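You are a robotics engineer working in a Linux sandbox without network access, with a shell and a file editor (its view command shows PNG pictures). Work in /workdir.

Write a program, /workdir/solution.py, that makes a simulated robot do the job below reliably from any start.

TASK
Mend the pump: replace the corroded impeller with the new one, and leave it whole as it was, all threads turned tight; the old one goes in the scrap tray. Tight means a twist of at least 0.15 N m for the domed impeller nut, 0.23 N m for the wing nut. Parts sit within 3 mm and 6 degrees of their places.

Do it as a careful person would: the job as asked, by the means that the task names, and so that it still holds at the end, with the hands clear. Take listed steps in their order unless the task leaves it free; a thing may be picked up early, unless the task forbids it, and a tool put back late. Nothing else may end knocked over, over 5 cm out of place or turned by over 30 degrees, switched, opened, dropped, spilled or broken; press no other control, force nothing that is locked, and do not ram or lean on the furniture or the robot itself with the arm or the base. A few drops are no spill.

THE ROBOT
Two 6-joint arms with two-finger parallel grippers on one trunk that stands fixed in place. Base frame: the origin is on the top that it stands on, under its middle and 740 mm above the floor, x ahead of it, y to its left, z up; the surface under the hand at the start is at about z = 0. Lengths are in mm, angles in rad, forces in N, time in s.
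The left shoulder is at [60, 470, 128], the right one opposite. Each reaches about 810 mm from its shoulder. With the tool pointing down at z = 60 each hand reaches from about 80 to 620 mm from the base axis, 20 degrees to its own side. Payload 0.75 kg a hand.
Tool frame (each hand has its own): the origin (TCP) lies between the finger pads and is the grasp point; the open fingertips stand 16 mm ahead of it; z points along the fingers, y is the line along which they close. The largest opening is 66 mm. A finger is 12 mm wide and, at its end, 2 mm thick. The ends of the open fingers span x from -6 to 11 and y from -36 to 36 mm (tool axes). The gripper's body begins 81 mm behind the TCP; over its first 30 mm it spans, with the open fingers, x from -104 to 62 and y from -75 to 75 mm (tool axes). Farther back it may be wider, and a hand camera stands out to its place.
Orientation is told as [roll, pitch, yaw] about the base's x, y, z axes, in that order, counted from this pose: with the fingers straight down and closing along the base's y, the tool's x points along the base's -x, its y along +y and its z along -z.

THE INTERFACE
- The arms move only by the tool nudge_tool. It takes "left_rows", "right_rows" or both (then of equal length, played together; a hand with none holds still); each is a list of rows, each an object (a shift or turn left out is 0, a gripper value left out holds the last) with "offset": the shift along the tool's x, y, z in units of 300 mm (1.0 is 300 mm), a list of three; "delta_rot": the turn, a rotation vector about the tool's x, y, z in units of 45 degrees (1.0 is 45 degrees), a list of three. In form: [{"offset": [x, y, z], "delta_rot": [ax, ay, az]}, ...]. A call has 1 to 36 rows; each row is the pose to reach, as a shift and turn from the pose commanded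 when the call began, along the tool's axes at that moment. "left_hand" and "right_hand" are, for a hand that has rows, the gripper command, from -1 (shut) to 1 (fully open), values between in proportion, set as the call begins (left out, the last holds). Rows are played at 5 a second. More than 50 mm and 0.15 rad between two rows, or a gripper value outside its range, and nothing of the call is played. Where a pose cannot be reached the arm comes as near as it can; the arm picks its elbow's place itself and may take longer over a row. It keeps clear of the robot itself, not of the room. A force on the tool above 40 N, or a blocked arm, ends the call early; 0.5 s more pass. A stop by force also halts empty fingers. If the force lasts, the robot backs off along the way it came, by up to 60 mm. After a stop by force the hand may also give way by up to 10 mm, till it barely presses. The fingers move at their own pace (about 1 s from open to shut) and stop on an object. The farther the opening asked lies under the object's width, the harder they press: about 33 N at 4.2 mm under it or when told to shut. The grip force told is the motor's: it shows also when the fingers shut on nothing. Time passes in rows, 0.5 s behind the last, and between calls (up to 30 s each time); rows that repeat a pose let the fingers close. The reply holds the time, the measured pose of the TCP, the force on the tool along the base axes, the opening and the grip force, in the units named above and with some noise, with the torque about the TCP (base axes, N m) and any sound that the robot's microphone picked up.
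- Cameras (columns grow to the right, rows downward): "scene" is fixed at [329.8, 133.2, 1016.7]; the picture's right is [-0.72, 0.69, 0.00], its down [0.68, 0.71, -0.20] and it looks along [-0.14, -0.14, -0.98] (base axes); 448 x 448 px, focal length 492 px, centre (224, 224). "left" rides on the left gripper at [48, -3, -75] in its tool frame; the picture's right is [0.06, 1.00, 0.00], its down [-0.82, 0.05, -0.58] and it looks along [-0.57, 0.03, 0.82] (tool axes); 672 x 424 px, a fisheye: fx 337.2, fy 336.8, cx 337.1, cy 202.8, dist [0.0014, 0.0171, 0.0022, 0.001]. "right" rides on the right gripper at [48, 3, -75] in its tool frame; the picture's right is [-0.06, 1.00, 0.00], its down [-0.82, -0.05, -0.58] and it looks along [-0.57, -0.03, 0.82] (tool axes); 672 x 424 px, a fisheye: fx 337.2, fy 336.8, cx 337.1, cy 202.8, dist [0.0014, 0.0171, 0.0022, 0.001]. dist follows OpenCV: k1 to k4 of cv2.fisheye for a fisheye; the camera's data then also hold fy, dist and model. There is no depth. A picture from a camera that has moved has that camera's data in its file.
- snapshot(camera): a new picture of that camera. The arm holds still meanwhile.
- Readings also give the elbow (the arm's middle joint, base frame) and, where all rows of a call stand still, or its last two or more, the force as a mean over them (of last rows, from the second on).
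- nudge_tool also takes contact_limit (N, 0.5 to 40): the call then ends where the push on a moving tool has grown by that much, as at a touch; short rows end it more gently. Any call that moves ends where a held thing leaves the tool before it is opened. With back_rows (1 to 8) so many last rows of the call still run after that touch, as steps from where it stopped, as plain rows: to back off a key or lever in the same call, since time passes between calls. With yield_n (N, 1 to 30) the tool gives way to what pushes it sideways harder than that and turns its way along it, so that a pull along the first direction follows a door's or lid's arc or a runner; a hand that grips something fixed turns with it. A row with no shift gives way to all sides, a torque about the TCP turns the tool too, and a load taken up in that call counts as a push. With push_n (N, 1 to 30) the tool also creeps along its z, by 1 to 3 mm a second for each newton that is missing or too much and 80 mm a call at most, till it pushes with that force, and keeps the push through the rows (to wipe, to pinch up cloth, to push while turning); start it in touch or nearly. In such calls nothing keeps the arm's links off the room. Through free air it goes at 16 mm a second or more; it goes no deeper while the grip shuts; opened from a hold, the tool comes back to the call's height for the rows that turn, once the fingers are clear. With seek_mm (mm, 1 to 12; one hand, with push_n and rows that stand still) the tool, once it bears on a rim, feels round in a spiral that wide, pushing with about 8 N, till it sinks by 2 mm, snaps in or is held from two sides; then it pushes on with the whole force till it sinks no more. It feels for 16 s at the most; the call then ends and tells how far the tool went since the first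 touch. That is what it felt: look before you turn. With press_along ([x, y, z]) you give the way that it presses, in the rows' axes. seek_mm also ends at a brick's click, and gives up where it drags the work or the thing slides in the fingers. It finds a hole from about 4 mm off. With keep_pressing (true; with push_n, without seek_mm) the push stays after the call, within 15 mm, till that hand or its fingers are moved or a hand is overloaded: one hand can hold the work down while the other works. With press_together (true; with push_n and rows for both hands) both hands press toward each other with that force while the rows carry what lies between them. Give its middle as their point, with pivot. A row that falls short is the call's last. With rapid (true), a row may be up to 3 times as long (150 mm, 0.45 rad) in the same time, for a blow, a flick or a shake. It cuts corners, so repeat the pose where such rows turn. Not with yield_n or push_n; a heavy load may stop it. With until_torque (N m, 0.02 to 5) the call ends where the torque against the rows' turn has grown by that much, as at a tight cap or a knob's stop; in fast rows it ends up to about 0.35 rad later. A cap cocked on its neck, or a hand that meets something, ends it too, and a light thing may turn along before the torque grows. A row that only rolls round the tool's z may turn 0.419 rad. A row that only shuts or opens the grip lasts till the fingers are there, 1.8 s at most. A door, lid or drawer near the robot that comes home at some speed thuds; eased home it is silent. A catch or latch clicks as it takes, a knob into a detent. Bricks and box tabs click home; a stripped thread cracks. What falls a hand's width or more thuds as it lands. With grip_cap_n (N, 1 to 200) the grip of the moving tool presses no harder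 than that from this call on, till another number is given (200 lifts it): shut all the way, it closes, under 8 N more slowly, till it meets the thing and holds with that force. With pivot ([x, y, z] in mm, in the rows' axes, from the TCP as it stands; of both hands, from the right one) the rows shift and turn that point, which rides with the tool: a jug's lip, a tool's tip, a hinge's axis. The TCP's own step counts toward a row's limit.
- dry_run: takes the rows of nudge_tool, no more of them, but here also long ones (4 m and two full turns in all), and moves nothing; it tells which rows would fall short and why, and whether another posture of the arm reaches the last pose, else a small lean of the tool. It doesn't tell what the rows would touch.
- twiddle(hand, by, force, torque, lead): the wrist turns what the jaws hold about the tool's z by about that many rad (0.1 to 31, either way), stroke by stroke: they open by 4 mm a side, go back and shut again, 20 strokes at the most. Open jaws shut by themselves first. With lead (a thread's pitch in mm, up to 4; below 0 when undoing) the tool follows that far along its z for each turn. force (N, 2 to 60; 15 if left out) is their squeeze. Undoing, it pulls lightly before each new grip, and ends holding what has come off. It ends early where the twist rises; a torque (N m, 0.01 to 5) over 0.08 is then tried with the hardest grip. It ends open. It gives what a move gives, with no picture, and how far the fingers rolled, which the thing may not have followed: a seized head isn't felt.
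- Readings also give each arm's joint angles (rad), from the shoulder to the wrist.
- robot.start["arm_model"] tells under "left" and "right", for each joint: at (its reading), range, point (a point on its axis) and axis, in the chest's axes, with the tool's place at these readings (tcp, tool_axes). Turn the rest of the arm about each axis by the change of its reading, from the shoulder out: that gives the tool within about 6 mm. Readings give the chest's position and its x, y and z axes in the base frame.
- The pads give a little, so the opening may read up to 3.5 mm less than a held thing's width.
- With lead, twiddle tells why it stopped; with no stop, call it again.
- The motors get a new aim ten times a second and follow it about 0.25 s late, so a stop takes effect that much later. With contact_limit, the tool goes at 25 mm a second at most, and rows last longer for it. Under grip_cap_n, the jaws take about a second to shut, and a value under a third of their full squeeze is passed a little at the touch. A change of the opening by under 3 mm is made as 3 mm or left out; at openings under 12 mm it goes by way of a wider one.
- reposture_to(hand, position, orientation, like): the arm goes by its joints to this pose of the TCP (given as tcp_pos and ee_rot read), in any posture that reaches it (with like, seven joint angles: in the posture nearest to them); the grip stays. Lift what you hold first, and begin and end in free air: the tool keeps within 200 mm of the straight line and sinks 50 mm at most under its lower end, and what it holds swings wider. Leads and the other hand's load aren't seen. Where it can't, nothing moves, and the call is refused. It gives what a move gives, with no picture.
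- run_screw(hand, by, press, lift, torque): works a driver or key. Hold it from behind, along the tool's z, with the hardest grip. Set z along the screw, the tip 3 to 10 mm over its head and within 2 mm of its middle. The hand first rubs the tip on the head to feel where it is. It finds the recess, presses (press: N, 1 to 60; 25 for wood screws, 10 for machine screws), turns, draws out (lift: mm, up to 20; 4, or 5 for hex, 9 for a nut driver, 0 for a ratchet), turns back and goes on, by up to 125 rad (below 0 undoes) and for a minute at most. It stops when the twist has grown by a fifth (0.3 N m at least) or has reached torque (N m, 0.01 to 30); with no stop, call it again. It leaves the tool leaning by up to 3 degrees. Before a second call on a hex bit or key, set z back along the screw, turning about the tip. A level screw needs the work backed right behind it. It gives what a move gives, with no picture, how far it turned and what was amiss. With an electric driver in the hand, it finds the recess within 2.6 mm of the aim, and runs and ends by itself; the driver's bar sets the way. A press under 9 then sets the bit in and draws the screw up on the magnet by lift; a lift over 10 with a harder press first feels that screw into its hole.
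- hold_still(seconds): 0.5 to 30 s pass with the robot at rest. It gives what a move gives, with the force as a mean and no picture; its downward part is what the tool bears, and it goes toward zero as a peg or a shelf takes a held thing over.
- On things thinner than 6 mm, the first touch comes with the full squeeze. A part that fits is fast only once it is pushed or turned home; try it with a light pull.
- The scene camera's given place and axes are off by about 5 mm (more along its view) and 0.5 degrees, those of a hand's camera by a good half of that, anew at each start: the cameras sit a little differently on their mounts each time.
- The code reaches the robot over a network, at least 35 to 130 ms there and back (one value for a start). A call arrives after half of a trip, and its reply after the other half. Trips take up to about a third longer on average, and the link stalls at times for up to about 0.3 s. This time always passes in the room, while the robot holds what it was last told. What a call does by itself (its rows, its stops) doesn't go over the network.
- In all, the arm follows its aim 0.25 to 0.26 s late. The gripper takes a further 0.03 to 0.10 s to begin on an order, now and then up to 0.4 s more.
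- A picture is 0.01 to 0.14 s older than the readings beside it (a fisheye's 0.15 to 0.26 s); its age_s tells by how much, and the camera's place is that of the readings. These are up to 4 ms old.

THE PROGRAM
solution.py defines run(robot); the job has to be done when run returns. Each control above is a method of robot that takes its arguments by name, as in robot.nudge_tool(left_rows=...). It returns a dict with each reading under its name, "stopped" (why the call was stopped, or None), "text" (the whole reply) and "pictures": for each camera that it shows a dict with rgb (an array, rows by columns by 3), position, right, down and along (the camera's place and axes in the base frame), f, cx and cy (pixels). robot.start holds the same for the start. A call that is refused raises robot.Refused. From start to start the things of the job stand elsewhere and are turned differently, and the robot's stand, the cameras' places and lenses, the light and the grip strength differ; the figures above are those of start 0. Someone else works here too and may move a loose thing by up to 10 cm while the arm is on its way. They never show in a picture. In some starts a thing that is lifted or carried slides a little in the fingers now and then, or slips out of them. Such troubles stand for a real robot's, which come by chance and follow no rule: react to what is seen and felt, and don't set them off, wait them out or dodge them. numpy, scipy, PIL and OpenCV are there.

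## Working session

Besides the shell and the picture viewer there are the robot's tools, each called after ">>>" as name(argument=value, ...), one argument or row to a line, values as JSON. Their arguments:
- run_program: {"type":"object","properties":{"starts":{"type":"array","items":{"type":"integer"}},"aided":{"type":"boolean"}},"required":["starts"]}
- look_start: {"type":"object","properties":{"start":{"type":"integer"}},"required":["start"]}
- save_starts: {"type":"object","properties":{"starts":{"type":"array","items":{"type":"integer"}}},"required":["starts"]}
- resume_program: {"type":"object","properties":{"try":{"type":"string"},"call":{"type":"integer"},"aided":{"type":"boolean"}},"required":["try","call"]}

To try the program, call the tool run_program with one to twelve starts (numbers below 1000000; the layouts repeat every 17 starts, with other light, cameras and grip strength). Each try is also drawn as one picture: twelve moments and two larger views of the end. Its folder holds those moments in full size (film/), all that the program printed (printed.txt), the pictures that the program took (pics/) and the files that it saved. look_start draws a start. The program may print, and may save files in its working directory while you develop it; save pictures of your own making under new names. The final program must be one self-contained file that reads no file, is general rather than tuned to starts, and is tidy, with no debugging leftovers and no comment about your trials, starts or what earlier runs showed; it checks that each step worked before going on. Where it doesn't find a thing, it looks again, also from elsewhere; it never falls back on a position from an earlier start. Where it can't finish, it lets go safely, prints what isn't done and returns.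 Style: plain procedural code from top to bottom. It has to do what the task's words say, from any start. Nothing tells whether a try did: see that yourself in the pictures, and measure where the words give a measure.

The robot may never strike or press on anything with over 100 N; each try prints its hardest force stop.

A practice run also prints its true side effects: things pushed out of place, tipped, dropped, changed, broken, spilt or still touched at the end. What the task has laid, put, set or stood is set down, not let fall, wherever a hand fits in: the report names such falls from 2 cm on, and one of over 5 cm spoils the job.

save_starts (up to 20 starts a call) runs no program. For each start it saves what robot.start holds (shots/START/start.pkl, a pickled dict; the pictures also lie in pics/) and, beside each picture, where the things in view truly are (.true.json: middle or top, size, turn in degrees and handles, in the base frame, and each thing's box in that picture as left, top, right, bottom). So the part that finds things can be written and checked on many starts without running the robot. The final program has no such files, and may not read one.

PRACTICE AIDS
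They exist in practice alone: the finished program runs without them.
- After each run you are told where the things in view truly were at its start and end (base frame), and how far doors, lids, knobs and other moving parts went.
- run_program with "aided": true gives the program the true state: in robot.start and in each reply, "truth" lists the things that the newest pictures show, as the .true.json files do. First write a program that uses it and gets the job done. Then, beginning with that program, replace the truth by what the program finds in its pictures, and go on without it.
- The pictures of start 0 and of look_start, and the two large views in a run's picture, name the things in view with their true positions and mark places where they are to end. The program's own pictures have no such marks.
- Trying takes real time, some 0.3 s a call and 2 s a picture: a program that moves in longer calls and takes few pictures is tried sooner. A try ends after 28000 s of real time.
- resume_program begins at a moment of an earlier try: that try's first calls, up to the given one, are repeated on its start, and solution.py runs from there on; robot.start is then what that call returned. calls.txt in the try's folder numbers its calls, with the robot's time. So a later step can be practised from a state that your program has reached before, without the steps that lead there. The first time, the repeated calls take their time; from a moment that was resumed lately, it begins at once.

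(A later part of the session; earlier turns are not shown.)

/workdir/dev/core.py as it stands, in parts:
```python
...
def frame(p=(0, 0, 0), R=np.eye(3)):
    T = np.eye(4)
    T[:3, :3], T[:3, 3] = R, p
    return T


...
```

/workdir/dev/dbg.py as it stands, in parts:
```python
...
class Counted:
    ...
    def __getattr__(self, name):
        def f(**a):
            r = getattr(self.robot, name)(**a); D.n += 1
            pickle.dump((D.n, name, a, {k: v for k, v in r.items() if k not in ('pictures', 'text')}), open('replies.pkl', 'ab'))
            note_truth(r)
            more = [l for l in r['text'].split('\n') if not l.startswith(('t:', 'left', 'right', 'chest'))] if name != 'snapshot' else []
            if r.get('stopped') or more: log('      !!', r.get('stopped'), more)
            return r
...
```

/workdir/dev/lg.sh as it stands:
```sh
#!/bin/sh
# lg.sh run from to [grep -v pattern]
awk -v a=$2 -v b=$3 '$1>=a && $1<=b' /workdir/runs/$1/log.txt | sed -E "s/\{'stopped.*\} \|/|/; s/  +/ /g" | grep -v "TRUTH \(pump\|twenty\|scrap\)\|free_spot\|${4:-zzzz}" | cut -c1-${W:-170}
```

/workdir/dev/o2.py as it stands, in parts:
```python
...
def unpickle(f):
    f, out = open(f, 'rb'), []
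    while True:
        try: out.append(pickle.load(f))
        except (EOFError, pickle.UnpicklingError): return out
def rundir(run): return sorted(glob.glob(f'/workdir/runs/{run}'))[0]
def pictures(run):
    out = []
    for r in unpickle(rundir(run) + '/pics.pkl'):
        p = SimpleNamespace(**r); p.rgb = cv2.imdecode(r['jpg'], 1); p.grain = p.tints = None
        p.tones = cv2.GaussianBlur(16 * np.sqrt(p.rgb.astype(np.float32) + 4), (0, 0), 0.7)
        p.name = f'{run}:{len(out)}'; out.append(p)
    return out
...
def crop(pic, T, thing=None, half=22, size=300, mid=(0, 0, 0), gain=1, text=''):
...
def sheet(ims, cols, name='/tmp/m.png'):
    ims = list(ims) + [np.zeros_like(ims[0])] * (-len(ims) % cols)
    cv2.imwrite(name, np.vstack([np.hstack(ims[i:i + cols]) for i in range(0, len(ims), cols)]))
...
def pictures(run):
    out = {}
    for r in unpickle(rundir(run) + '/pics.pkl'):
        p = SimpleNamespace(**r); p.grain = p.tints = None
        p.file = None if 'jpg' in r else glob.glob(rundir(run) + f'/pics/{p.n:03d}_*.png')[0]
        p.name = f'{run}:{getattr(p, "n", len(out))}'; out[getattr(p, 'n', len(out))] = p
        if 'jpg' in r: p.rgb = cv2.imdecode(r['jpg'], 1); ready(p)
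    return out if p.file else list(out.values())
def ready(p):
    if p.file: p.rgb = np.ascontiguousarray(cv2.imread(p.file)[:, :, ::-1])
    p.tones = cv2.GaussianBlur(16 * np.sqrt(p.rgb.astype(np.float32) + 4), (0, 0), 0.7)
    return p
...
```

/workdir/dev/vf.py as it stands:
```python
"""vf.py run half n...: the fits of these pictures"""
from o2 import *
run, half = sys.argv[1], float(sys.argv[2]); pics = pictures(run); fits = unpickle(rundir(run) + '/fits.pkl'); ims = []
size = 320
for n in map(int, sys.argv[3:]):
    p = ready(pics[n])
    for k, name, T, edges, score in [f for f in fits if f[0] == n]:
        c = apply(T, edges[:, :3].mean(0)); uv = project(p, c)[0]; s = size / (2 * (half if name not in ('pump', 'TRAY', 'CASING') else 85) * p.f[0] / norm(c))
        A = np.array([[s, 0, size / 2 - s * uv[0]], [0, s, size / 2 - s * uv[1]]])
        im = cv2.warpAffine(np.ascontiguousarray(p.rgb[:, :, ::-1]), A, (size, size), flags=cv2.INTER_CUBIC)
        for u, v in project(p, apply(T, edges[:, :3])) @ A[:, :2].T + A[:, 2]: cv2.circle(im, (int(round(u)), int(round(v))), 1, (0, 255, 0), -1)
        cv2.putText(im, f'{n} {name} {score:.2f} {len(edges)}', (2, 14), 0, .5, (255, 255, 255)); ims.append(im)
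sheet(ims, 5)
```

View /tmp/m.png

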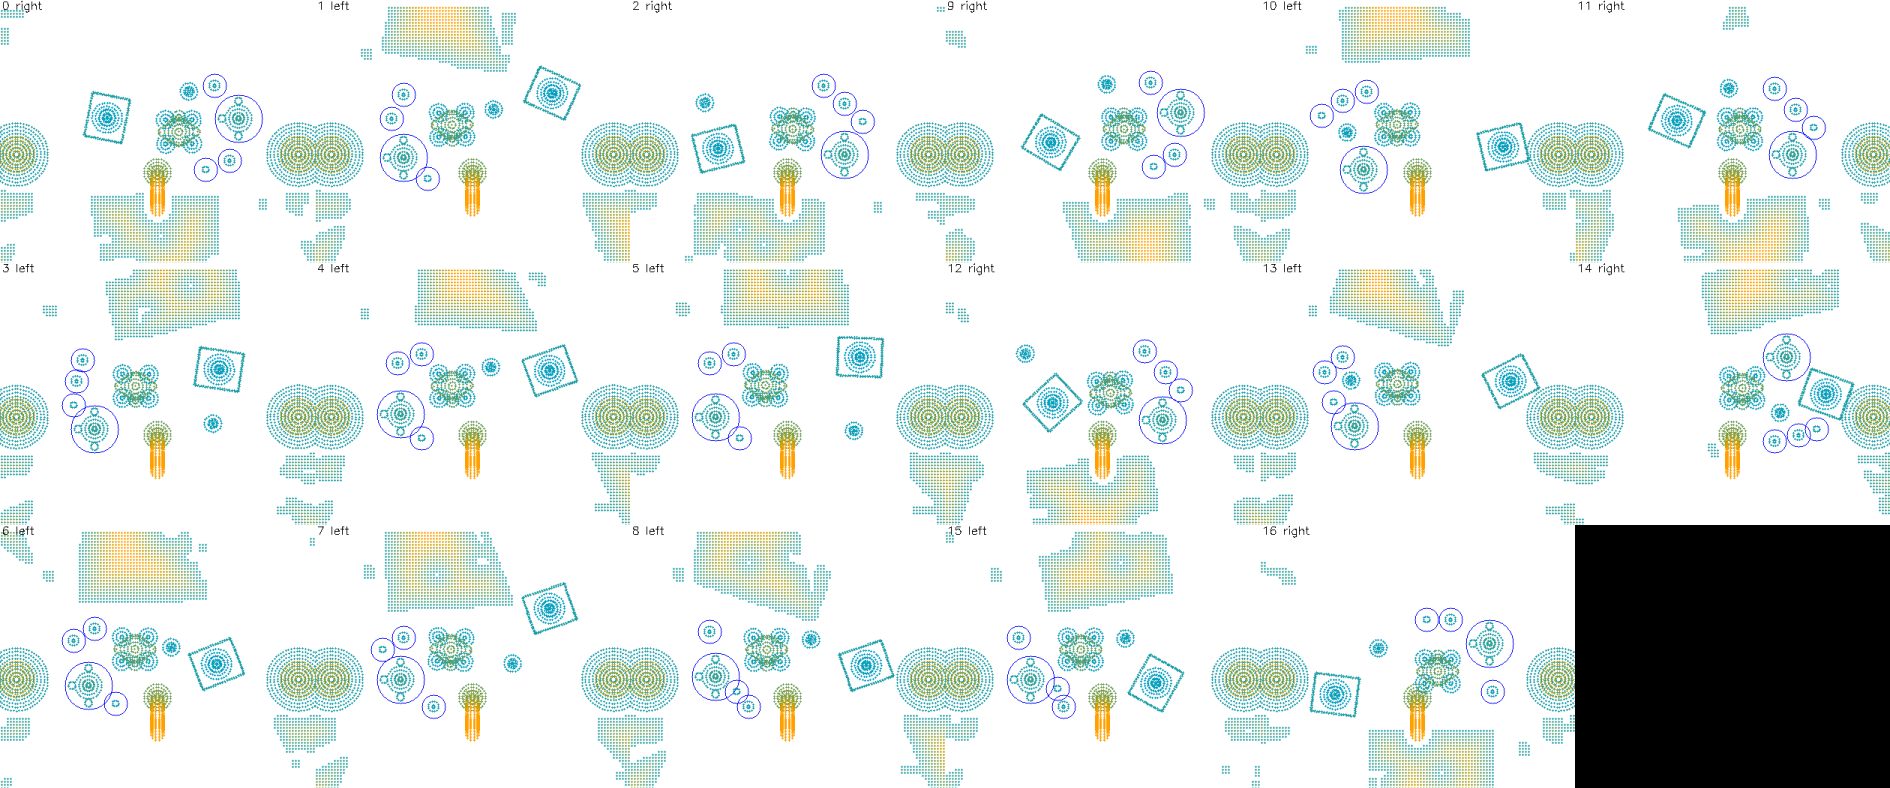

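```bash
cd /workdir; ls runs/025_start6/pics | grep png | head -30 | tr '\n' ' '; ls runs/025_start6/pics | grep -c png; grep snapshot runs/025_start6/calls.txt | head -12 | tr '\n' ';'; grep -c snapshot runs/025_start6/calls.txt; du -sh runs/025_start6
```

```text
000_left.png 000_right.png 000_scene.png 004_scene.png 006_left.png 009_left.png 011_left.png 014_left.png 018_right.png 021_right.png 023_right.png 026_right.png 031_right.png 035_left.png 038_left.png 049_left.png 057_left.png 060_left.png 066_left.png 117_left.png 120_left.png 122_left.png 132_left.png 137_left.png 139_left.png 141_left.png 143_left.png 147_left.png 150_left.png 152_left.png 116
3 5.8 s snapshot;5 9.1 s snapshot;7 13.2 s snapshot;9 17.3 s snapshot;11 21.3 s snapshot;14 32.3 s snapshot;16 36.5 s snapshot;18 40.5 s snapshot;20 44.6 s snapshot;23 61.2 s snapshot;26 70.2 s snapshot;28 74.0 s snapshot;113
50M	runs/025_start6
```

```bash
cd /workdir/dev; python - <<'E'
s = open('o2.py').read()
s = s.replace("""    out = {}
    for r in unpickle(rundir(run) + '/pics.pkl'):""", """    out = {}
    files = sorted((f for f in glob.glob(rundir(run) + '/pics/*.png') if '/000_' not in f), key=lambda f: int(f.split('/')[-1].split('_')[0]))
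    records = unpickle(rundir(run) + '/pics.pkl'); files = files[-len(records):]
    for r in records:""").replace("glob.glob(rundir(run) + f'/pics/{p.n:03d}_*.png')[0]", "files[len(out)]")
open('o2.py', 'w').write(s)
d = open('dbg.py').read()
d = d.replace("('t:', 'left', 'right', 'chest')", "('t:', 'left', 'right', 'chest', 'stops so far')")
open('dbg.py', 'w').write(d)
E
python vf.py 025_start6 26 26 37 50 92 94 96 223; ./lg.sh 025_start0 105 140 "TRUTH wing nut (140.0, -12.0\|stops so far"
```

```text
 105 241.7 fit WING_NUT pic105 score 0.24 n 171 [136. -10.2 145.4] yaw -135.2 lean 0.3 off [-0.3 -1.3 0.8 0.2 -0.3 -0.6]
 105 241.7 fit WING_NUT pic105 score 0.29 n 135 [134.1 -2.7 138.4] yaw -134.3 lean 19.5 off 
 105 241.7 - best_target wing nut [12] => [ 190. -270. 0.] yaw 60.0 lean 0.0 
 105 241.7 > put_aside wing nut [right]
 105 241.7 - best_target wing nut [12] => [ 190. -270. 0.] yaw 60.0 lean 0.0 
 105 241.7 > hover wing nut [ 190. -270. 0.] yaw 60.0 lean 0.0 70
 106 241.7 TRUTH wing nut (192.0, -270.0, 81.0, 33.0, 0)
 106 250.2 - travel right [ 190. -270. 89.] yaw 60.0 lean 0.0 => | r [ 188.9 -268.8 90. ] yaw 59.7 lean 0.8 q6 -0.09 F [-0.4, 0.4, 1.1] T [-0.03, 0.02, 0.0] w 15.9 g 32.8
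 107 250.2 fit WING_NUT pic107 score 0.25 n 160 [ 188.7 -268.9 71.1] yaw 59.5 lean 0.6 off [-0.3 -0.1 -0. 0.2 0.2 -0.2]
 107 250.2 fit WING_NUT pic107 score 0.35 n 108 [ 196.8 -273.9 70.3] yaw 58.5 lean 18.0 off 
 107 250.2 > set_down wing nut [ 190. -270. 0.] yaw 60.0 lean 0.0
 107 250.2 > hover wing nut [ 190. -270. 0.] yaw 60.0 lean 0.0 14
 108 250.2 TRUTH wing nut (185.0, -269.0, 25.0, 34.0, 18)
 108 254.2 - travel right [ 179.4 -270.9 33.3] yaw 61.8 lean 18.6 => | r [ 180.6 -270. 33.1] yaw 62.1 lean 18.6 q6 -0.26 F [-0.6, -0.2, 0.8] T [0.03, 0.05, -0.01] w 15.9 
 109 254.2 TRUTH wing nut (140.0, -128.0, 138.0, 90.0, 0)
 109 254.2 fit WING_NUT pic109 score 0.27 n 158 [ 186.5 -267.9 13.2] yaw 60.5 lean 0.2 off [-1.1 4. -1. 0. 0.1 0.2]
 109 254.2 fit WING_NUT pic109 score 0.48 n 24 [ 199.6 -265.2 23.2] yaw 58.9 lean 16.9 off 
 110 254.2 TRUTH wing nut (177.0, -272.0, 12.0, 35.0, 5)
 111 256.3 TRUTH wing nut (177.0, -271.0, 11.0, 35.0, 3)
 111 257.8 - press right 4.50 => None | r [ 174.8 -270.2 19.5] yaw 61.7 lean 4.9 q6 -0.22 F [-1.5, -5.0, 19.3] T [-0.24, -0.06, -0.01] w 15.9 g 33.1
 111 257.8 > release wing nut
 112 257.8 TRUTH wing nut (178.0, -271.0, 11.0, 34.0, 2)
 113 258.9 TRUTH wing nut (140.0, -128.0, 138.0, 90.0, 0)
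 113 258.9 TRUTH wing nut (177.0, -271.0, 11.0, 35.0, 0)
 115 262.2 fit WING_NUT pic115 score 0.17 n 181 [ 187. -266.7 4.1] yaw 58.9 lean 0.1 off [-1.3 5.3 -1.3 0.1 0. -0.8]
 115 262.2 - see_on_bench pic115 wing nut => False 
 115 262.2 PRINT Mishap: it does not stand where it was put.
 115 262.2 > back_off
 117 266.8 > hunt wing nut
 118 273.0 - travel right [ 221.6 -262.2 225. ] yaw -168.3 lean 0.0 66 => | r [ 219.2 -261.2 224.5] yaw -168.4 lean 0.6 q6 -2.46 F [-1.6, -1.5, -1.4] T [0.03, -0.03, -0.0
 119 273.0 fit WING_NUT pic119 score 0.68 n 34 [ 251.7 -113.6 0.5] yaw 88.2 lean 0.0 off 
 119 273.0 fit WING_NUT pic119 score 0.67 n 197 [ 175. -271.3 -1.2] yaw 35.0 lean 0.1 off 
 119 273.0 fit WING_NUT pic119 score 0.36 n 192 [117.4 57.7 0.2] yaw 38.6 lean 0.2 off 
 119 273.0 - find wing nut [pic119] => True 
 119 273.0 > inspect wing nut
 120 280.0 - travel right [ 174.9 -271.3 67.5] yaw 60.0 lean 0.0 41 => | r [ 177.8 -269.4 67.5] yaw 60.4 lean 0.6 q6 -0.04 F [-0.1, 1.1, -0.2] T [-0.03, 0.03, -0.01] w 41
 121 280.0 fit WING_NUT pic121 score 0.62 n 185 [ 174.1 -269.8 0.7] yaw 35.6 lean 0.1 off 
 121 280.0 - see_on_bench pic121 wing nut => True 
 121 280.0 - plan wing nut [12] [right] => [right, [ 0. 0. 19.] yaw -0.0 lean 0.0] 
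 121 280.0 > take wing nut right [ 0. 0. 19.] yaw -0.0 lean 0.0
 122 284.4 - travel right [ 174.1 -269.8 74.7] yaw 35.6 lean 0.0 41 => | r [ 172.1 -270.2 73.8] yaw 35.5 lean 0.3 q6 0.40 F [-0.1, -0.6, 1.8] T [-0.04, 0.05, -0.04] w 41.
 123 284.4 fit WING_NUT pic123 score 0.63 n 191 [ 174.2 -269.5 -0.1] yaw 35.2 lean 0.3 off [ 0.3 0.2 -0.7 -0.3 -0.1 -0.4]
 123 284.4 - see_on_bench pic123 wing nut => True 
 124 286.4 - travel right [ 174.2 -269.5 32.9] yaw 35.2 lean 0.0 41 => | r [ 173.5 -269.6 33.8] yaw 35.3 lean 0.2 q6 0.39 F [-0.2, 0.3, 0.8] T [-0.04, 0.01, -0.01] w 41.0
 125 286.4 fit WING_NUT pic125 score 0.61 n 202 [ 173.6 -269.6 0.3] yaw 35.2 lean 0.1 off [-0.5 0.2 0.4 -0.1 -0. 0. ]
 125 286.4 - see_on_bench pic125 wing nut => True 
 129 291.5 - trim right [ 173.6 -269.6 19.3] yaw 35.2 lean 0.0 0.70 => None | miss [-0.2 0.1 1. 0. 0.1 0.5]
 130 291.5 TRUTH wing nut (178.0, -271.0, 11.0, 35.0, 0)
 130 293.1 - shut_on wing nut right => None r [ 174.6 -269.6 18.2] yaw 34.7 lean 0.4 q6 0.42 F [0.2, -0.9, -0.1] T [-0.02, -0.02, 0.04] w 15.7 g 33.4
 131 293.1 fit WING_NUT pic131 score 0.52 n 163 [ 173.7 -269.8 0.8] yaw 34.7 lean 0.2 off [ 0. -0.5 0.2 -0.1 -0.1 -0.5]
 131 293.1 fit WING_NUT pic131 score 0.52 n 164 [ 174.5 -269.5 -0.6] yaw 34.8 lean 1.3 off 
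 132 293.1 TRUTH wing nut (177.0, -272.0, 47.0, 34.0, 0)
 132 295.4 - best_target wing nut [12] => [ 190. -270. 0.] yaw 60.0 lean 0.0 
 132 295.4 > put_aside wing nut [right]
 132 295.4 - best_target wing nut [12] => [ 190. -270. 0.] yaw 60.0 lean 0.0 
 132 295.4 > hover wing nut [ 190. -270. 0.] yaw 60.0 lean 0.0 70
 133 295.4 TRUTH wing nut (140.0, -128.0, 138.0, 90.0, 0)
 133 295.4 TRUTH wing nut (193.0, -269.0, 78.0, 60.0, 0)
 133 299.5 - travel right [ 190.5 -269.4 87.7] yaw 60.0 lean 0.2 => | r [ 190.4 -267.4 85.3] yaw 60.1 lean 0.1 q6 -0.09 F [0.3, 0.4, 1.1] T [-0.02, 0.01, 0.0] w 15.7 g 32
 134 299.5 fit WING_NUT pic134 score 0.60 n 164 [ 190.1 -268.1 68.2] yaw 59.9 lean 0.6 off [-0. -0.1 0.3 -0.7 -0.4 -0.2]
 134 299.5 fit WING_NUT pic134 score 0.62 n 165 [ 190.2 -268.1 68.3] yaw 59.9 lean 1.2 off 
 134 299.5 > set_down wing nut [ 190. -270. 0.] yaw 60.0 lean 0.0
 134 299.5 > hover wing nut [ 190. -270. 0.] yaw 60.0 lean 0.0 14
 135 299.5 TRUTH wing nut (193.0, -269.0, 11.0, 61.0, 0)
 135 299.5 !! stopped in row 3 (right hand): the held thing left the tool; the commanded pose is now the measured one ['stopped in row 3 (right hand): the held thing left
 135 301.2 PRINT Mishap: the wing nut slipped out of the fingers.
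 135 301.2 > back_off
 137 306.1 > hunt wing nut
 138 312.3 - travel right [ 219. -262.4 225. ] yaw -167.8 lean 0.0 66 => | r [ 218.4 -263.9 223.9] yaw -168.0 lean 0.2 q6 -2.47 F [-1.7, -1.4, -0.4] T [0.02, 0.02, 0.0] w
 139 312.3 fit WING_NUT pic139 score 0.68 n 34 [ 251.7 -113.6 0.9] yaw 88.2 lean 0.0 off 
 139 312.3 fit WING_NUT pic139 score 0.69 n 170 [ 191.1 -269.4 -1.2] yaw 61.2 lean 0.3 off 
 139 312.3 fit WING_NUT pic139 score 0.35 n 192 [118. 59.4 0.4] yaw 39.2 lean 0.2 off 
 139 312.3 - find wing nut [pic139] => True 
 139 312.3 > inspect wing nut
 140 319.5 - travel right [ 191.1 -269.4 67.5] yaw 60.0 lean 0.0 41 => | r [ 190.3 -267.4 67.1] yaw 60.2 lean 0.2 q6 -0.09 F [0.0, 0.4, 0.8] T [-0.01, 0.0, 0.01] w 40.6 g
```

View /tmp/m.png

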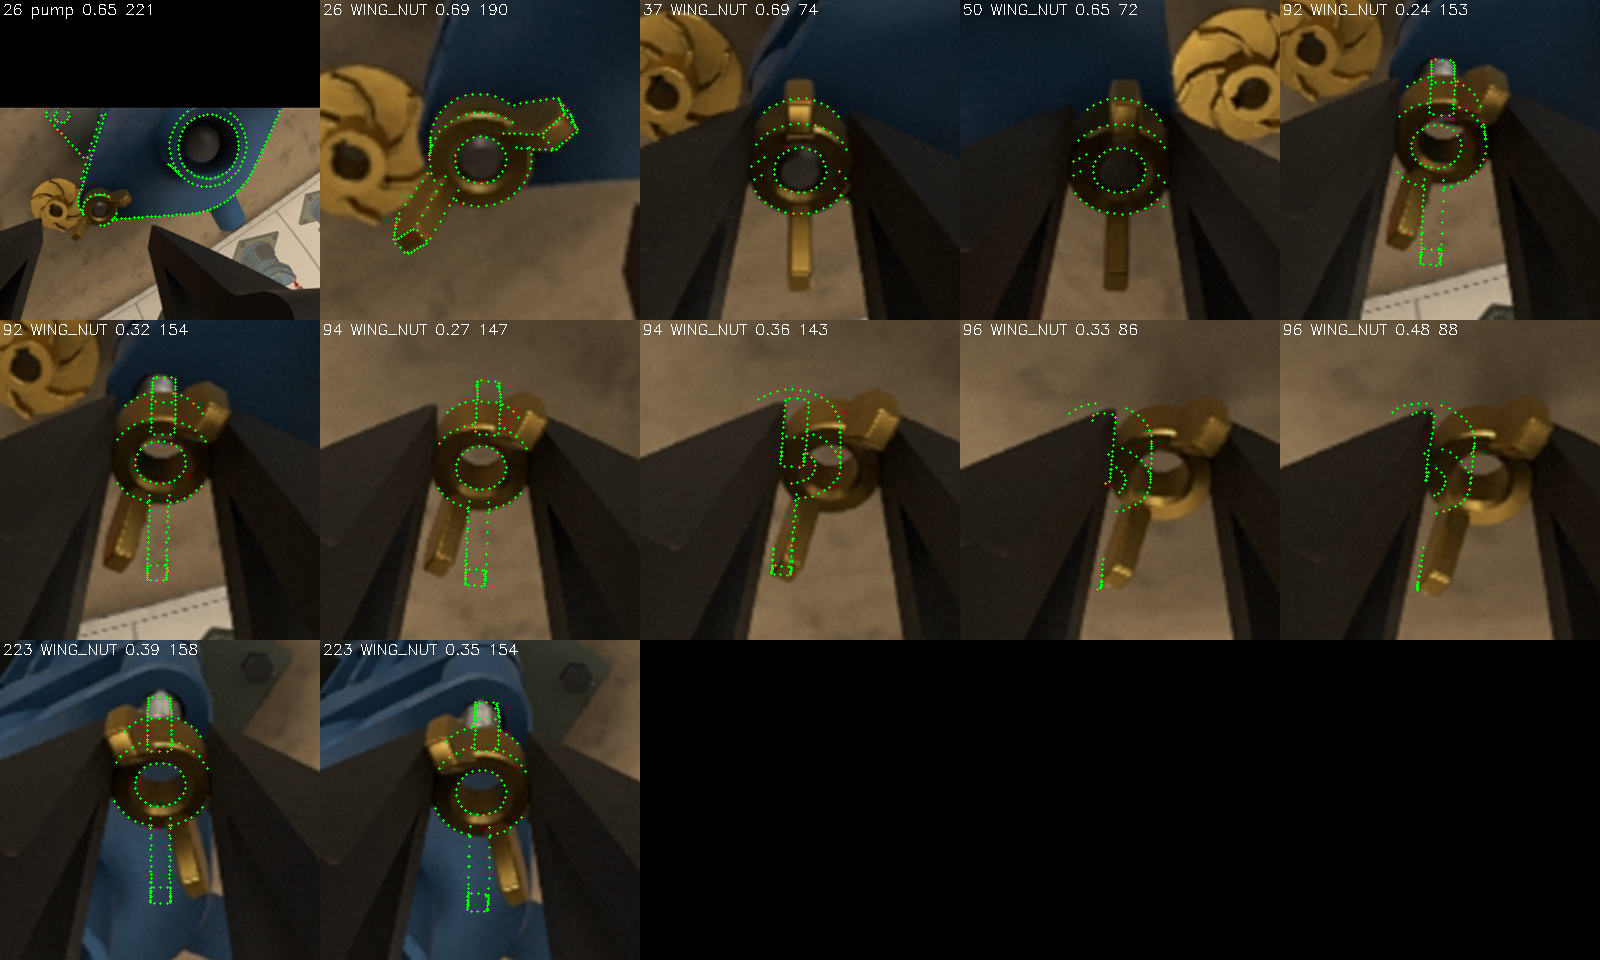

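```bash
cd /workdir/dev; ./lg.sh 025_start0 262 330 "TRUTH wing nut (140.0, -12.0\|stops so far" | cut -c1-150; python - <<'E'
from o2 import *
pics = pictures('025_start0'); ims = []
for n, p in pics.items():
    if 270 < n < 300:
        ready(p); ims.append(crop(p, inv(p.pose) @ frame([288, -231, 5]), None, 30, 260))
sheet(ims, 6)
E
```

```text
 265 539.4 - trim right [ 250.8 -209.4 19.2] yaw 36.2 lean 0.0 0.70 => None | miss [-0.5 -0.1 -0.6 -0. -0. 0.2]
 266 539.4 TRUTH wing nut (255.0, -210.0, 11.0, -144.0, 0)
 266 539.4 TRUTH wing nut (195.0, -269.0, 11.0, 59.0, 0)
 266 541.1 - shut_on wing nut right => None r [ 251.6 -208.9 20. ] yaw 36.3 lean 0.1 q6 0.27 F [-0.4, 0.5, 0.2] T [0.0, 0.06, -0.05] w 15.6 g 33.1
 267 541.1 fit WING_NUT pic267 score 0.57 n 162 [ 251.2 -209.3 0.5] yaw -143.1 lean 0.5 off [-0.5 0. -0.1 -0.3 0.5 0.7]
 267 541.1 fit WING_NUT pic267 score 0.58 n 158 [ 251.9 -208.7 -0.9] yaw -143.1 lean 1.2 off 
 268 541.1 TRUTH wing nut (255.0, -210.0, 46.0, -144.0, 0)
 268 543.4 - best_target wing nut [12] => [ 250. -210. 0.] yaw -120.0 lean 0.0 
 268 543.4 > put_aside wing nut [right]
 268 543.4 - best_target wing nut [12] => [ 250. -210. 0.] yaw -120.0 lean 0.0 
 268 543.4 > hover wing nut [ 250. -210. 0.] yaw -120.0 lean 0.0 70
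 269 543.4 TRUTH wing nut (243.0, -198.0, 8.0, -139.0, 90)
 269 543.4 !! stopped in row 5 (right hand): the held thing left the tool; the commanded pose is now the measured one ['stopped in row 5 (right hand):
 269 545.1 PRINT Mishap: the wing nut slipped out of the fingers.
 269 545.1 > back_off
 269 545.1 > hunt wing nut
 270 550.5 - travel right [ 246.4 -181.1 225. ] yaw -81.4 lean 0.0 66 => | r [ 246.7 -182.2 224.3] yaw -81.3 lean 0.2 q6 2.38 F [-0.5, -1.6, -0.7] T [
 271 550.5 fit WING_NUT pic271 score 0.35 n 177 [ 246.2 -203.9 0.3] yaw 86.7 lean 0.1 off 
 271 550.5 - find wing nut [pic271] => False 
 272 555.0 - travel right [ 221.2 -215.2 225. ] yaw 8.6 lean 0.0 66 => | r [ 221.5 -213.8 224. ] yaw 8.4 lean 0.3 q6 0.82 F [1.1, 1.5, 0.8] T [-0.03, 
 273 555.0 fit WING_NUT pic273 score 0.33 n 193 [173.4 36.2 -0.3] yaw 26.0 lean 0.2 off 
 273 555.0 fit WING_NUT pic273 score 0.31 n 171 [ 244.2 -199. 2.1] yaw 90.2 lean 0.2 off 
 273 555.0 - find wing nut [pic273] => False 
 274 559.5 - travel right [ 255.4 -240.4 225. ] yaw 98.6 lean 0.0 66 => | r [ 253.9 -241. 226.3] yaw 98.7 lean 0.0 q6 -0.89 F [-0.2, 0.4, -1.1] T [0.0
 275 559.5 fit WING_NUT pic275 score 0.41 n 194 [ 243.7 -202.4 -1.2] yaw 95.4 lean 0.5 off 
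 275 559.5 - find wing nut [pic275] => False 
 276 564.0 - travel right [ 280.6 -206.3 225. ] yaw -171.4 lean 0.0 66 => | r [ 280.7 -207.3 224.8] yaw -171.4 lean 0.2 q6 -2.46 F [-1.1, -1.6, -0.5] 
 277 564.0 fit WING_NUT pic277 score 0.39 n 194 [ 244.6 -198.4 0.1] yaw 74.6 lean 0.4 off 
 277 564.0 - find wing nut [pic277] => False 
 278 566.5 - travel right [ 149.9 -235. 320. ] yaw -156.0 lean 0.0 66 => | r [ 149.9 -236.4 317.9] yaw -156.2 lean 0.2 q6 -2.39 F [0.8, -0.2, -2.3] T 
 279 566.5 - find wing nut [pic279] => False 
 280 571.0 - travel right [ 149.9 -235. 320. ] yaw 114.0 lean 0.0 66 => | r [ 150. -234.5 321.4] yaw 114.1 lean 0.2 q6 -0.82 F [0.0, -1.0, -1.3] T [0.
 281 571.0 - find wing nut [pic281] => False 
 282 575.4 - travel right [ 149.9 -235. 320. ] yaw 24.0 lean 0.0 66 => | r [ 150.1 -235.4 321.6] yaw 24.3 lean 0.2 q6 0.74 F [1.6, 1.2, 0.5] T [-0.02,
 283 575.4 fit WING_NUT pic283 score 0.36 n 197 [ 236. -205.3 -4. ] yaw 62.2 lean 0.1 off 
 283 575.4 - find wing nut [pic283] => False 
 284 580.0 - travel right [ 149.9 -235. 320. ] yaw -66.0 lean 0.0 66 => | r [ 150.4 -235.5 321.1] yaw -66.0 lean 0.2 q6 2.32 F [1.3, 0.8, 0.7] T [-0.0
 285 580.0 fit WING_NUT pic285 score 0.94 n 22 [ 278.4 -127.9 0.3] yaw 25.2 lean 0.1 off 
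 285 580.0 fit WING_NUT pic285 score 0.46 n 191 [ 244.5 -201.9 0.4] yaw 165.0 lean 0.3 off 
 285 580.0 - find wing nut [pic285] => True 
 285 580.0 > inspect wing nut
 286 580.0 TRUTH wing nut (288.0, -231.0, 8.0, -124.0, 90)
 286 580.0 TRUTH wing nut (195.0, -269.0, 11.0, 59.0, 0)
 286 586.6 - travel right [ 244.4 -202. 67.5] yaw 60.0 lean 0.0 41 => | r [ 246.4 -199.8 67.9] yaw 59.9 lean 0.3 q6 -0.12 F [0.7, -0.4, 1.0] T [-0.02,
 287 586.6 fit WING_NUT pic287 score 0.08 n 191 [ 258.4 -209.6 1.4] yaw -109.8 lean 0.0 off 
 287 586.6 - see_on_bench pic287 wing nut => False 
 288 591.1 - travel right [ 309.9 -399.5 320. ] yaw -0.0 lean 0.0 => | r [ 308.4 -400. 317.8] yaw 0.1 lean 0.7 q6 0.23 F [-1.6, 0.0, -1.6] T [-0.05, -
 289 594.4 - travel left [150.1 235. 320. ] yaw 66.0 lean 0.0 66 => | l [146.2 233.8 321.2] yaw 66.0 lean 1.5 q6 2.36 F [-0.8, 1.5, -2.0] T [0.01, 0.0
 290 594.4 - find wing nut [pic290] => False 
 291 598.7 - travel left [150.1 235. 320. ] yaw -24.0 lean 0.0 66 => | l [151.4 235.1 320. ] yaw -24.1 lean 0.1 q6 0.75 F [0.6, 0.0, 0.5] T [0.01, -0.
 292 598.7 - find wing nut [pic292] => False 
 293 603.1 - travel left [150.1 235. 320. ] yaw -114.0 lean 0.0 66 => | l [150.1 237.6 321.7] yaw -114.2 lean 0.2 q6 -0.82 F [0.7, -0.6, 0.0] T [-0.01
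 294 603.1 fit WING_NUT pic294 score 0.52 n 186 [-237.3 -98.6 2. ] yaw 86.2 lean 0.3 off 
 294 603.1 - find wing nut [pic294] => True 
 294 603.1 > inspect wing nut
 294 603.1 PRINT Mishap: the left hand finds no clear way to [-237. -99. 186.].
 294 603.1 > back_off
 294 603.1 > hunt wing nut
 295 608.9 - travel left [310.1 399.5 320. ] yaw -0.0 lean 0.0 => | l [311.6 402.6 319.3] yaw -0.1 lean 1.3 q6 0.23 F [-0.9, 0.7, -1.9] T [-0.01, -0.0
 296 614.0 - travel right [-240.6 -128.4 225. ] yaw 83.7 lean 0.0 66 => | r [-238.9 -126.5 226.3] yaw 83.5 lean 1.7 q6 0.80 F [4.8, -3.5, 3.1] T [0.03
 297 614.0 fit WING_NUT pic297 score 0.40 n 184 [ 238.7 -100.5 -9.8] yaw 165.3 lean 0.3 off 
 297 614.0 - find wing nut [pic297] => False 
 298 618.6 - travel right [-207.5 -101.9 225. ] yaw 173.7 lean 0.0 66 => | r [-209.3 -104.1 219.1] yaw 173.8 lean 0.7 q6 -0.87 F [0.4, 0.1, -0.4] T [-
 299 618.6 fit WING_NUT pic299 score 0.41 n 192 [-201.8 78.8 -2. ] yaw 29.3 lean 0.3 off 
 299 618.6 - find wing nut [pic299] => False 
 300 622.8 - travel right [ 149.9 -235. 320. ] yaw -156.0 lean 0.0 66 => | r [ 147.1 -234.3 322.8] yaw -155.7 lean 1.0 q6 -2.39 F [0.5, -1.3, -0.8] T 
 301 622.8 - find wing nut [pic301] => False 
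 302 627.1 - travel right [ 149.9 -235. 320. ] yaw 114.0 lean 0.0 66 => | r [ 150.5 -234.4 318. ] yaw 114.2 lean 0.1 q6 -0.83 F [-0.4, 0.3, 1.3] T [-0
 303 627.1 fit WING_NUT pic303 score 0.53 n 75 [ 291.3 -233.5 -0.2] yaw 132.3 lean 0.1 off 
 303 627.1 - find wing nut [pic303] => True 
 303 627.1 > inspect wing nut
 304 631.3 - travel right [ 291.3 -233.5 67.5] yaw 60.0 lean 0.0 41 => | r [ 291.5 -231.5 67. ] yaw 59.6 lean 0.4 q6 -0.29 F [0.7, -0.3, 1.1] T [-0.04
 305 631.3 fit WING_NUT pic305 score 0.22 n 183 [ 290.9 -235. -1.4] yaw -156.0 lean 0.1 off 
 305 631.3 - see_on_bench pic305 wing nut => False 
 306 635.1 - travel right [ 149.9 -235. 320. ] yaw 24.0 lean 0.0 66 => | r [ 152. -240.7 320.8] yaw 23.8 lean 0.6 q6 0.74 F [-0.3, -0.3, -1.2] T [0.02
 307 635.1 fit WING_NUT pic307 score 0.42 n 194 [ 281.7 -227.5 -3.1] yaw 84.0 lean 0.3 off 
 307 635.1 - find wing nut [pic307] => False 
 308 639.6 - travel right [ 149.9 -235. 320. ] yaw -66.0 lean 0.0 66 => | r [ 148. -231.8 319.1] yaw -65.7 lean 0.3 q6 2.33 F [0.1, -1.4, -2.2] T [0.0
 309 639.6 fit WING_NUT pic309 score 0.45 n 186 [ 290.2 -233.4 1.2] yaw 10.0 lean 0.1 off 
 309 639.6 - find wing nut [pic309] => True 
 309 639.6 > inspect wing nut
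 310 646.2 - travel right [ 290.2 -233.3 67.5] yaw 60.0 lean 0.0 41 => | r [ 289. -228.8 66.6] yaw 60.3 lean 0.5 q6 -0.29 F [0.2, 0.2, 0.8] T [0.0, 0.
 311 646.2 fit WING_NUT pic311 score 0.24 n 186 [ 291.6 -234.9 -0.6] yaw 34.8 lean 0.1 off 
 311 646.2 - see_on_bench pic311 wing nut => False 
 312 650.7 - travel right [ 309.9 -399.5 320. ] yaw -0.0 lean 0.0 => | r [ 308. -401.4 316.6] yaw -0.7 lean 0.3 q6 0.24 F [-1.1, -0.1, -1.6] T [0.04, 
 313 654.0 - travel left [150.1 235. 320. ] yaw 66.0 lean 0.0 66 => | l [146.9 235.7 320. ] yaw 66.1 lean 1.3 q6 2.36 F [0.4, 1.5, -1.2] T [0.01, 0.03
 314 654.0 - find wing nut [pic314] => False 
 315 658.3 - travel left [150.1 235. 320. ] yaw -24.0 lean 0.0 66 => | l [150.1 234. 321.4] yaw -24.2 lean 0.4 q6 0.76 F [0.1, 1.5, -1.6] T [-0.02, -0
 316 658.3 - find wing nut [pic316] => False 
 317 662.6 - travel left [150.1 235. 320. ] yaw -114.0 lean 0.0 66 => | l [151.3 234.1 320.7] yaw -113.9 lean 0.4 q6 -0.81 F [-0.6, -1.3, 0.6] T [0.0,
 318 662.6 - find wing nut [pic318] => False 
 319 667.0 - travel left [150.1 235. 320. ] yaw 156.0 lean 0.0 66 => | l [149.9 233.9 319.3] yaw 156.0 lean 0.2 q6 -2.38 F [0.5, -1.2, 0.4] T [0.0, 0.
 320 667.0 - find wing nut [pic320] => False 
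 321 667.0 fit WING_NUT pic321 score 0.56 n 201 [ 288.7 -225.5 -0.8] yaw 107.4 lean 0.0 off 
 321 667.0 - find wing nut [pic321] => True 
 321 667.0 > inspect wing nut
 322 675.3 - travel left [310.1 399.5 320. ] yaw -0.0 lean 0.0 => | l [312.3 402.5 319.5] yaw -0.3 lean 1.0 q6 0.22 F [-2.1, 0.1, -1.5] T [0.01, -0.03
 323 679.5 - travel right [ 288.7 -225.5 67.5] yaw 60.0 lean 0.0 41 => | r [ 292. -220.7 69.1] yaw 60.7 lean 0.4 q6 -0.27 F [-0.5, 0.4, 0.2] T [0.0, 0
 324 679.5 fit WING_NUT pic324 score 0.20 n 176 [ 291.4 -234.4 -1.9] yaw -139.4 lean 0.1 off 
 324 679.5 - see_on_bench pic324 wing nut => False 
 324 679.5 PRINT Stopped: the wing nut is nowhere to be seen. Not done: take the wing nut off; take the casing off; take the domed nut off; put the co
 324 679.5 ======== step 3 clear_away cpu 33
 324 679.5 > back_off
 327 685.4 - travel left [310.1 399.5 320. ] yaw -0.0 lean 0.0 => | l [310.5 399.5 318.6] yaw 0.3 lean 0.4 q6 0.25 F [1.7, -0.2, 1.9] T [-0.02, 0.02, 
 328 689.1 - travel right [ 309.9 -399.5 320. ] yaw -0.0 lean 0.0 => | r [ 306.6 -399.6 318.9] yaw -0.3 lean 0.5 q6 0.24 F [-0.6, 0.2, -1.0] T [0.0, 0
```

View /tmp/m.png

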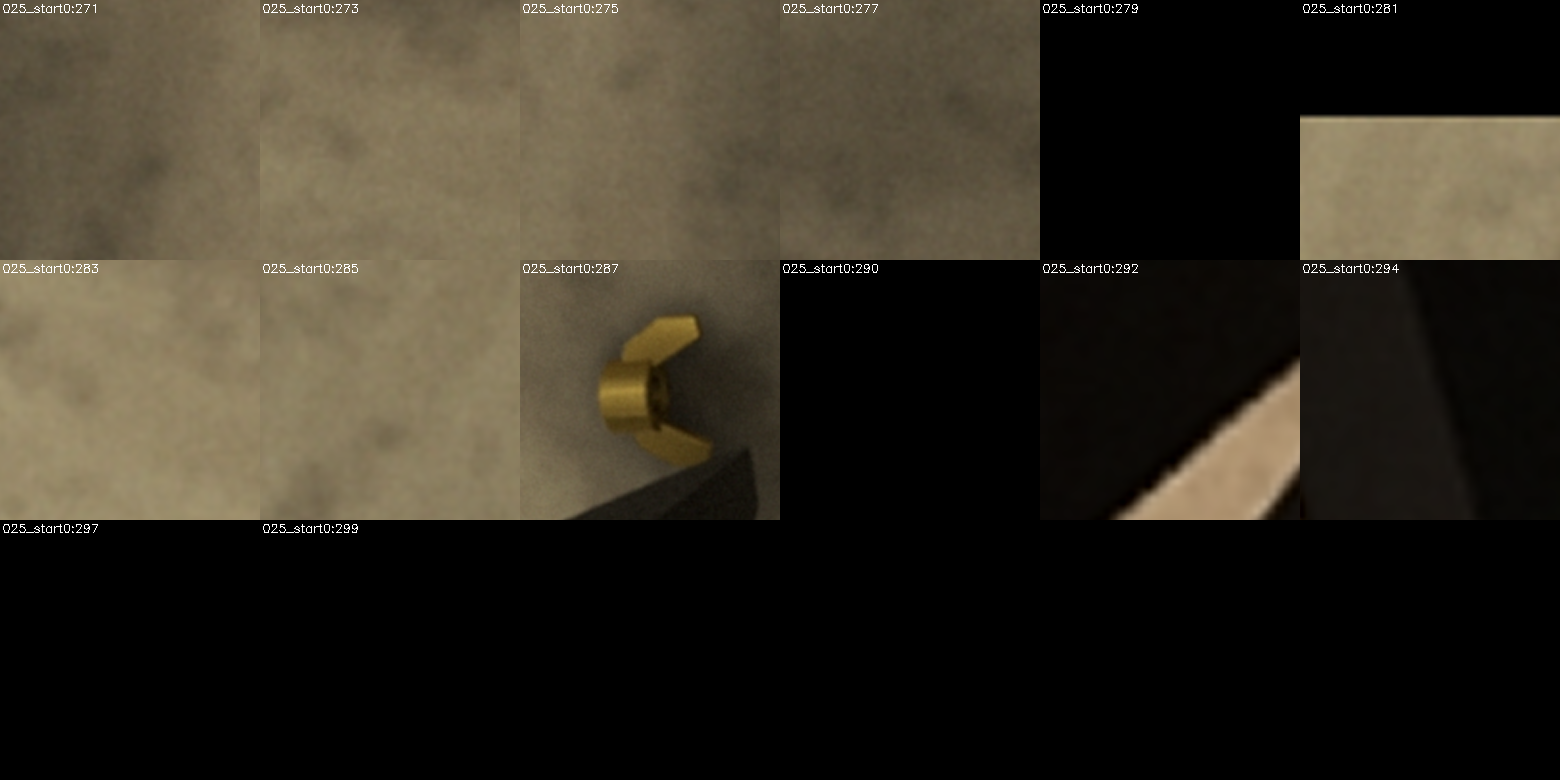

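```bash
cd /workdir/dev; ./lg.sh 025_start6 283 345 "TRUTH wing nut\|stops so far\|best_target\|> hover" | cut -c1-145 | head -90
```

```text
 283 544.7 - trim left [167. 68.2 147. ] yaw -0.9 lean 0.0 0.70 => None | miss [-0.5 -0.4 0.5 0.1 0.2 0.1]
 284 544.7 TRUTH blue pump casing (172.0, 71.0, 125.0, -90.0, 0)
 284 546.3 - shut_on casing left => None l [167.3 68.7 146.3] yaw -1.1 lean 0.1 q6 1.37 F [-0.6, -1.3, 0.8] T [0.25, 0.05, 0.06] w 35.3 g 32.5
 285 546.3 fit CASING pic285 score 0.63 n 232 [164.6 69. 96.3] yaw -91.1 lean 0.3 off [-0.6 -0.2 0.3 0.3 0.2 -0.1]
 285 546.3 fit CASING pic285 score 0.63 n 232 [164.7 69. 96.3] yaw -91.1 lean 0.3 off 
 286 546.3 TRUTH blue pump casing (172.0, 70.0, 168.0, -90.0, 1)
 286 550.2 > put_aside casing [left]
 287 550.2 TRUTH blue pump casing (13.0, 187.0, 97.0, -119.0, 1)
 287 553.8 - travel left [ 12.5 188.4 120.1] yaw -30.0 lean 0.4 => | l [ 11.1 190.5 119.1] yaw -30.1 lean 0.4 q6 1.30 F [-0.1, -0.5, -1.8] T [0.0
 288 553.8 TRUTH shaft seal (160.0, 70.0, 103.0, -90.0, 0)
 288 553.8 fit CASING pic288 score 0.66 n 232 [ 8.9 192.2 69.1] yaw -120.0 lean 0.6 off [-0.1 0.1 0.1 0. -0.2 0.1]
 288 553.8 fit CASING pic288 score 0.66 n 232 [ 8.9 192.2 69.1] yaw -120.0 lean 0.6 off 
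 288 553.8 > set_down casing [ 10. 190. 0.] yaw -120.0 lean 0.0
 289 553.8 TRUTH blue pump casing (18.0, 187.0, 41.0, -118.0, 0)
 289 556.1 - travel left [ 12.4 188.4 63.9] yaw -30.1 lean 0.3 => | l [ 16.3 189.8 63.1] yaw -29.3 lean 0.2 q6 1.29 F [-0.9, 0.3, -1.3] T [0.02, 
 290 556.1 fit CASING pic290 score 0.67 n 233 [ 13.7 191.3 13.1] yaw -119.2 lean 0.2 off [-0. -0.1 0. -0.1 0. 0.1]
 290 556.1 fit CASING pic290 score 0.67 n 233 [ 13.7 191.3 13.1] yaw -119.2 lean 0.2 off 
 291 556.1 TRUTH blue pump casing (17.0, 185.0, 31.0, -119.0, 0)
 292 558.0 TRUTH blue pump casing (16.0, 185.0, 29.0, -119.0, 0)
 293 560.7 - press left 4.50 => None | l [ 14.2 188.6 50.8] yaw -30.1 lean 0.2 q6 1.29 F [-1.5, 3.9, 16.2] T [0.22, -0.01, -0.19] w 35.3 g 31.6
 293 560.7 > release casing
 297 565.1 fit CASING pic297 score 0.69 n 251 [ 12. 189.9 1.2] yaw -119.8 lean 0.2 off [ 0. 0.2 0.2 0.1 -0.1 0.1]
 297 565.1 - see_on_bench pic297 casing => True 
 297 565.1 ======== step 4 lay_aside domed nut cpu 28
 297 565.1 > unscrew domed nut
 298 568.3 - travel left [164.5 68.3 191.8] yaw -41.0 lean 0.0 35 => | l [163.8 65.9 192.8] yaw -41.9 lean 0.4 q6 0.67 F [0.1, 1.9, -0.6] T [-0.0
 299 568.3 fit pump pic299 score 0.72 n 369 [164.4 68.3 -0.1] yaw -91.0 lean 0.2 off [-0.4 -0.1 -0.1 0. -0.2 -0.1]
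 299 568.3 - sweep domed nut None => 3.40 
 300 574.1 - travel left [164.5 68.3 174.8] yaw -165.0 lean 0.0 => | l [164.3 69.6 174.6] yaw -165.2 lean 0.3 q6 -1.49 F [-0.1, -0.3, 0.5] T [-0.
 301 574.1 fit pump pic301 score 0.67 n 352 [164.5 68.5 -0.1] yaw -90.8 lean 0.0 off [-0.2 -0. -0.1 0. -0. 0.1]
 307 581.2 - trim left [164.5 68.3 146.8] yaw -165.0 lean 0.0 0.60 => None | miss [-0.3 1.1 -2. 0.2 0.1 0.1]
 312 586.5 - trim left [162.1 67.7 146.8] yaw -165.0 lean 0.0 0.70 => None | miss [ 0.3 -0.1 -1.3 -0.2 0. -0.1]
 313 588.1 - shut_on domed nut left => None l [161.9 67.3 148.2] yaw -164.9 lean 0.1 q6 -1.47 F [-0.6, -0.6, 1.0] T [0.08, 0.06, 0.01] w 18.7 g 3
 314 588.1 TRUTH domed impeller nut (160.0, 70.0, 137.0, -62.0, 0)
 314 589.5 - stroke domed nut -0.50 0.15 2.50 => 0.08 left 0.16pi l [162.4 66.3 148.4] yaw -136.8 lean 0.2 q6 -0.98 F [1.2, -2.0, 0.1] T [0.09, 0
 316 592.2 - trim left [162.1 67.7 146.8] yaw -165.0 lean 0.0 0.70 => None | miss [-0.1 0. 0.5 -0. 0.1 -0.1]
 317 593.8 - shut_on domed nut left => None l [161.7 67.5 146.2] yaw -165.1 lean 0.0 q6 -1.48 F [0.1, -1.1, 0.2] T [0.07, -0.03, -0.01] w 18.7 g 
 318 593.8 TRUTH domed impeller nut (160.0, 70.0, 137.0, -34.0, 0)
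 318 595.2 - stroke domed nut -0.50 0.15 2.50 => 0.03 left 0.22pi l [162.4 66.2 146.6] yaw -136.8 lean 0.4 q6 -0.98 F [1.3, -1.4, -0.4] T [-0.06,
 320 597.9 - trim left [164.5 68.3 146.9] yaw -165.0 lean 0.0 0.70 => None | miss [ 0.3 -0.2 0. -0.3 0.6 -0.9]
 321 599.5 - shut_on domed nut left => None l [164.4 68. 146.9] yaw -164.2 lean 0.7 q6 -1.46 F [0.3, -1.0, 0.7] T [0.05, 0.05, 0.0] w 18.7 g 31.8
 322 599.5 TRUTH domed impeller nut (160.0, 70.0, 137.0, 145.0, 0)
 322 601.9 - stroke domed nut -3.14 => 0.04 left 1.22pi l [164.4 68. 147.3] yaw 15.1 lean 0.7 q6 1.67 F [-0.2, -0.7, 0.2] T [0.19, -0.03, -0.04] 
 324 606.7 - shut_on domed nut left => None l [163.9 67.9 147.7] yaw -163.5 lean 0.5 q6 -1.45 F [0.5, -2.5, -0.2] T [-0.12, 0.07, 0.02] w 18.7 g 
 325 606.7 TRUTH domed impeller nut (160.0, 70.0, 138.0, -35.0, 0)
 325 609.0 - stroke domed nut -3.14 => 0.02 left 2.22pi l [164.6 67.9 148.1] yaw 16.1 lean 0.7 q6 1.69 F [0.7, -2.7, -3.4] T [0.12, -0.03, -0.02]
 327 614.0 - shut_on domed nut left => None l [164.3 68.2 148.2] yaw -163.7 lean 0.5 q6 -1.45 F [1.1, 0.2, -0.2] T [-0.11, 0.01, -0.04] w 18.7 g 
 328 614.0 TRUTH domed impeller nut (160.0, 70.0, 138.0, 145.0, 0)
 328 616.4 - stroke domed nut -3.14 => 0.05 left 3.22pi l [164.3 68.1 148.7] yaw 15.9 lean 0.6 q6 1.68 F [1.6, -2.2, 0.7] T [0.17, 0.0, -0.05] w 
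 331 621.5 - trim left [164.5 68.3 148.8] yaw -165.0 lean 0.0 0.70 => None | miss [ 0.3 -0.5 0.2 -0.5 0.4 -0.9]
 332 623.1 - shut_on domed nut left => None l [163.6 67.6 148.8] yaw -164.1 lean 0.4 q6 -1.46 F [0.1, -2.5, -0.9] T [-0.02, 0.04, -0.02] w 18.7 g
 333 623.1 TRUTH domed impeller nut (160.0, 70.0, 139.0, -36.0, 0)
 333 625.5 - stroke domed nut -3.14 => 0.04 left 4.22pi l [165.1 68.2 149.5] yaw 15.4 lean 0.7 q6 1.67 F [1.5, -2.1, 1.1] T [0.06, 0.02, -0.04] w
 335 630.4 - shut_on domed nut left => None l [163.7 67.8 149.6] yaw -164.4 lean 0.4 q6 -1.47 F [0.8, -1.6, -0.6] T [-0.06, -0.06, -0.08] w 18.7 
 336 630.4 TRUTH domed impeller nut (160.0, 70.0, 140.0, 144.0, 0)
 336 632.8 - stroke domed nut -3.14 => 0.02 left 5.22pi l [165.1 68.1 150.1] yaw 15.4 lean 0.5 q6 1.67 F [0.9, -1.0, -1.0] T [0.12, -0.05, -0.02]
 338 637.5 - shut_on domed nut left => None l [164. 67.9 150.4] yaw -163.8 lean 0.2 q6 -1.46 F [1.6, -2.1, 0.1] T [-0.03, -0.06, -0.07] w 18.7 g 
 339 637.5 TRUTH domed impeller nut (160.0, 70.0, 140.0, -36.0, 0)
 339 639.9 - stroke domed nut -3.14 => 0.01 left 6.22pi l [164.7 68.3 151. ] yaw 15.7 lean 0.3 q6 1.67 F [1.7, -2.1, -0.3] T [0.07, 0.05, -0.01] 
 341 644.7 - shut_on domed nut left => None l [164.2 67.8 151.1] yaw -163.8 lean 0.2 q6 -1.46 F [0.6, -2.7, -0.2] T [-0.02, -0.03, -0.06] w 18.7 
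 342 644.7 TRUTH domed impeller nut (160.0, 70.0, 141.0, 143.0, 0)
 342 647.0 - stroke domed nut -3.14 => 0.03 left 7.22pi l [164.5 68.1 151.8] yaw 15.7 lean 0.3 q6 1.67 F [1.5, 0.3, -0.3] T [-0.11, 0.0, -0.03] w
 343 647.0 TRUTH domed impeller nut (160.0, 70.0, 141.0, 144.0, 0)
 344 651.8 - shut_on domed nut left => None l [164.2 68. 151.8] yaw -163.7 lean 0.3 q6 -1.46 F [0.9, -1.6, -0.2] T [0.02, 0.05, -0.03] w 18.7 g 3
 345 651.8 TRUTH domed impeller nut (160.0, 70.0, 142.0, -37.0, 0)
 345 654.2 - stroke domed nut -3.14 => 0.06 left 8.22pi l [164.7 68.1 152.4] yaw 15.6 lean 0.3 q6 1.67 F [0.7, -0.8, 0.5] T [-0.13, -0.05, -0.06]
```

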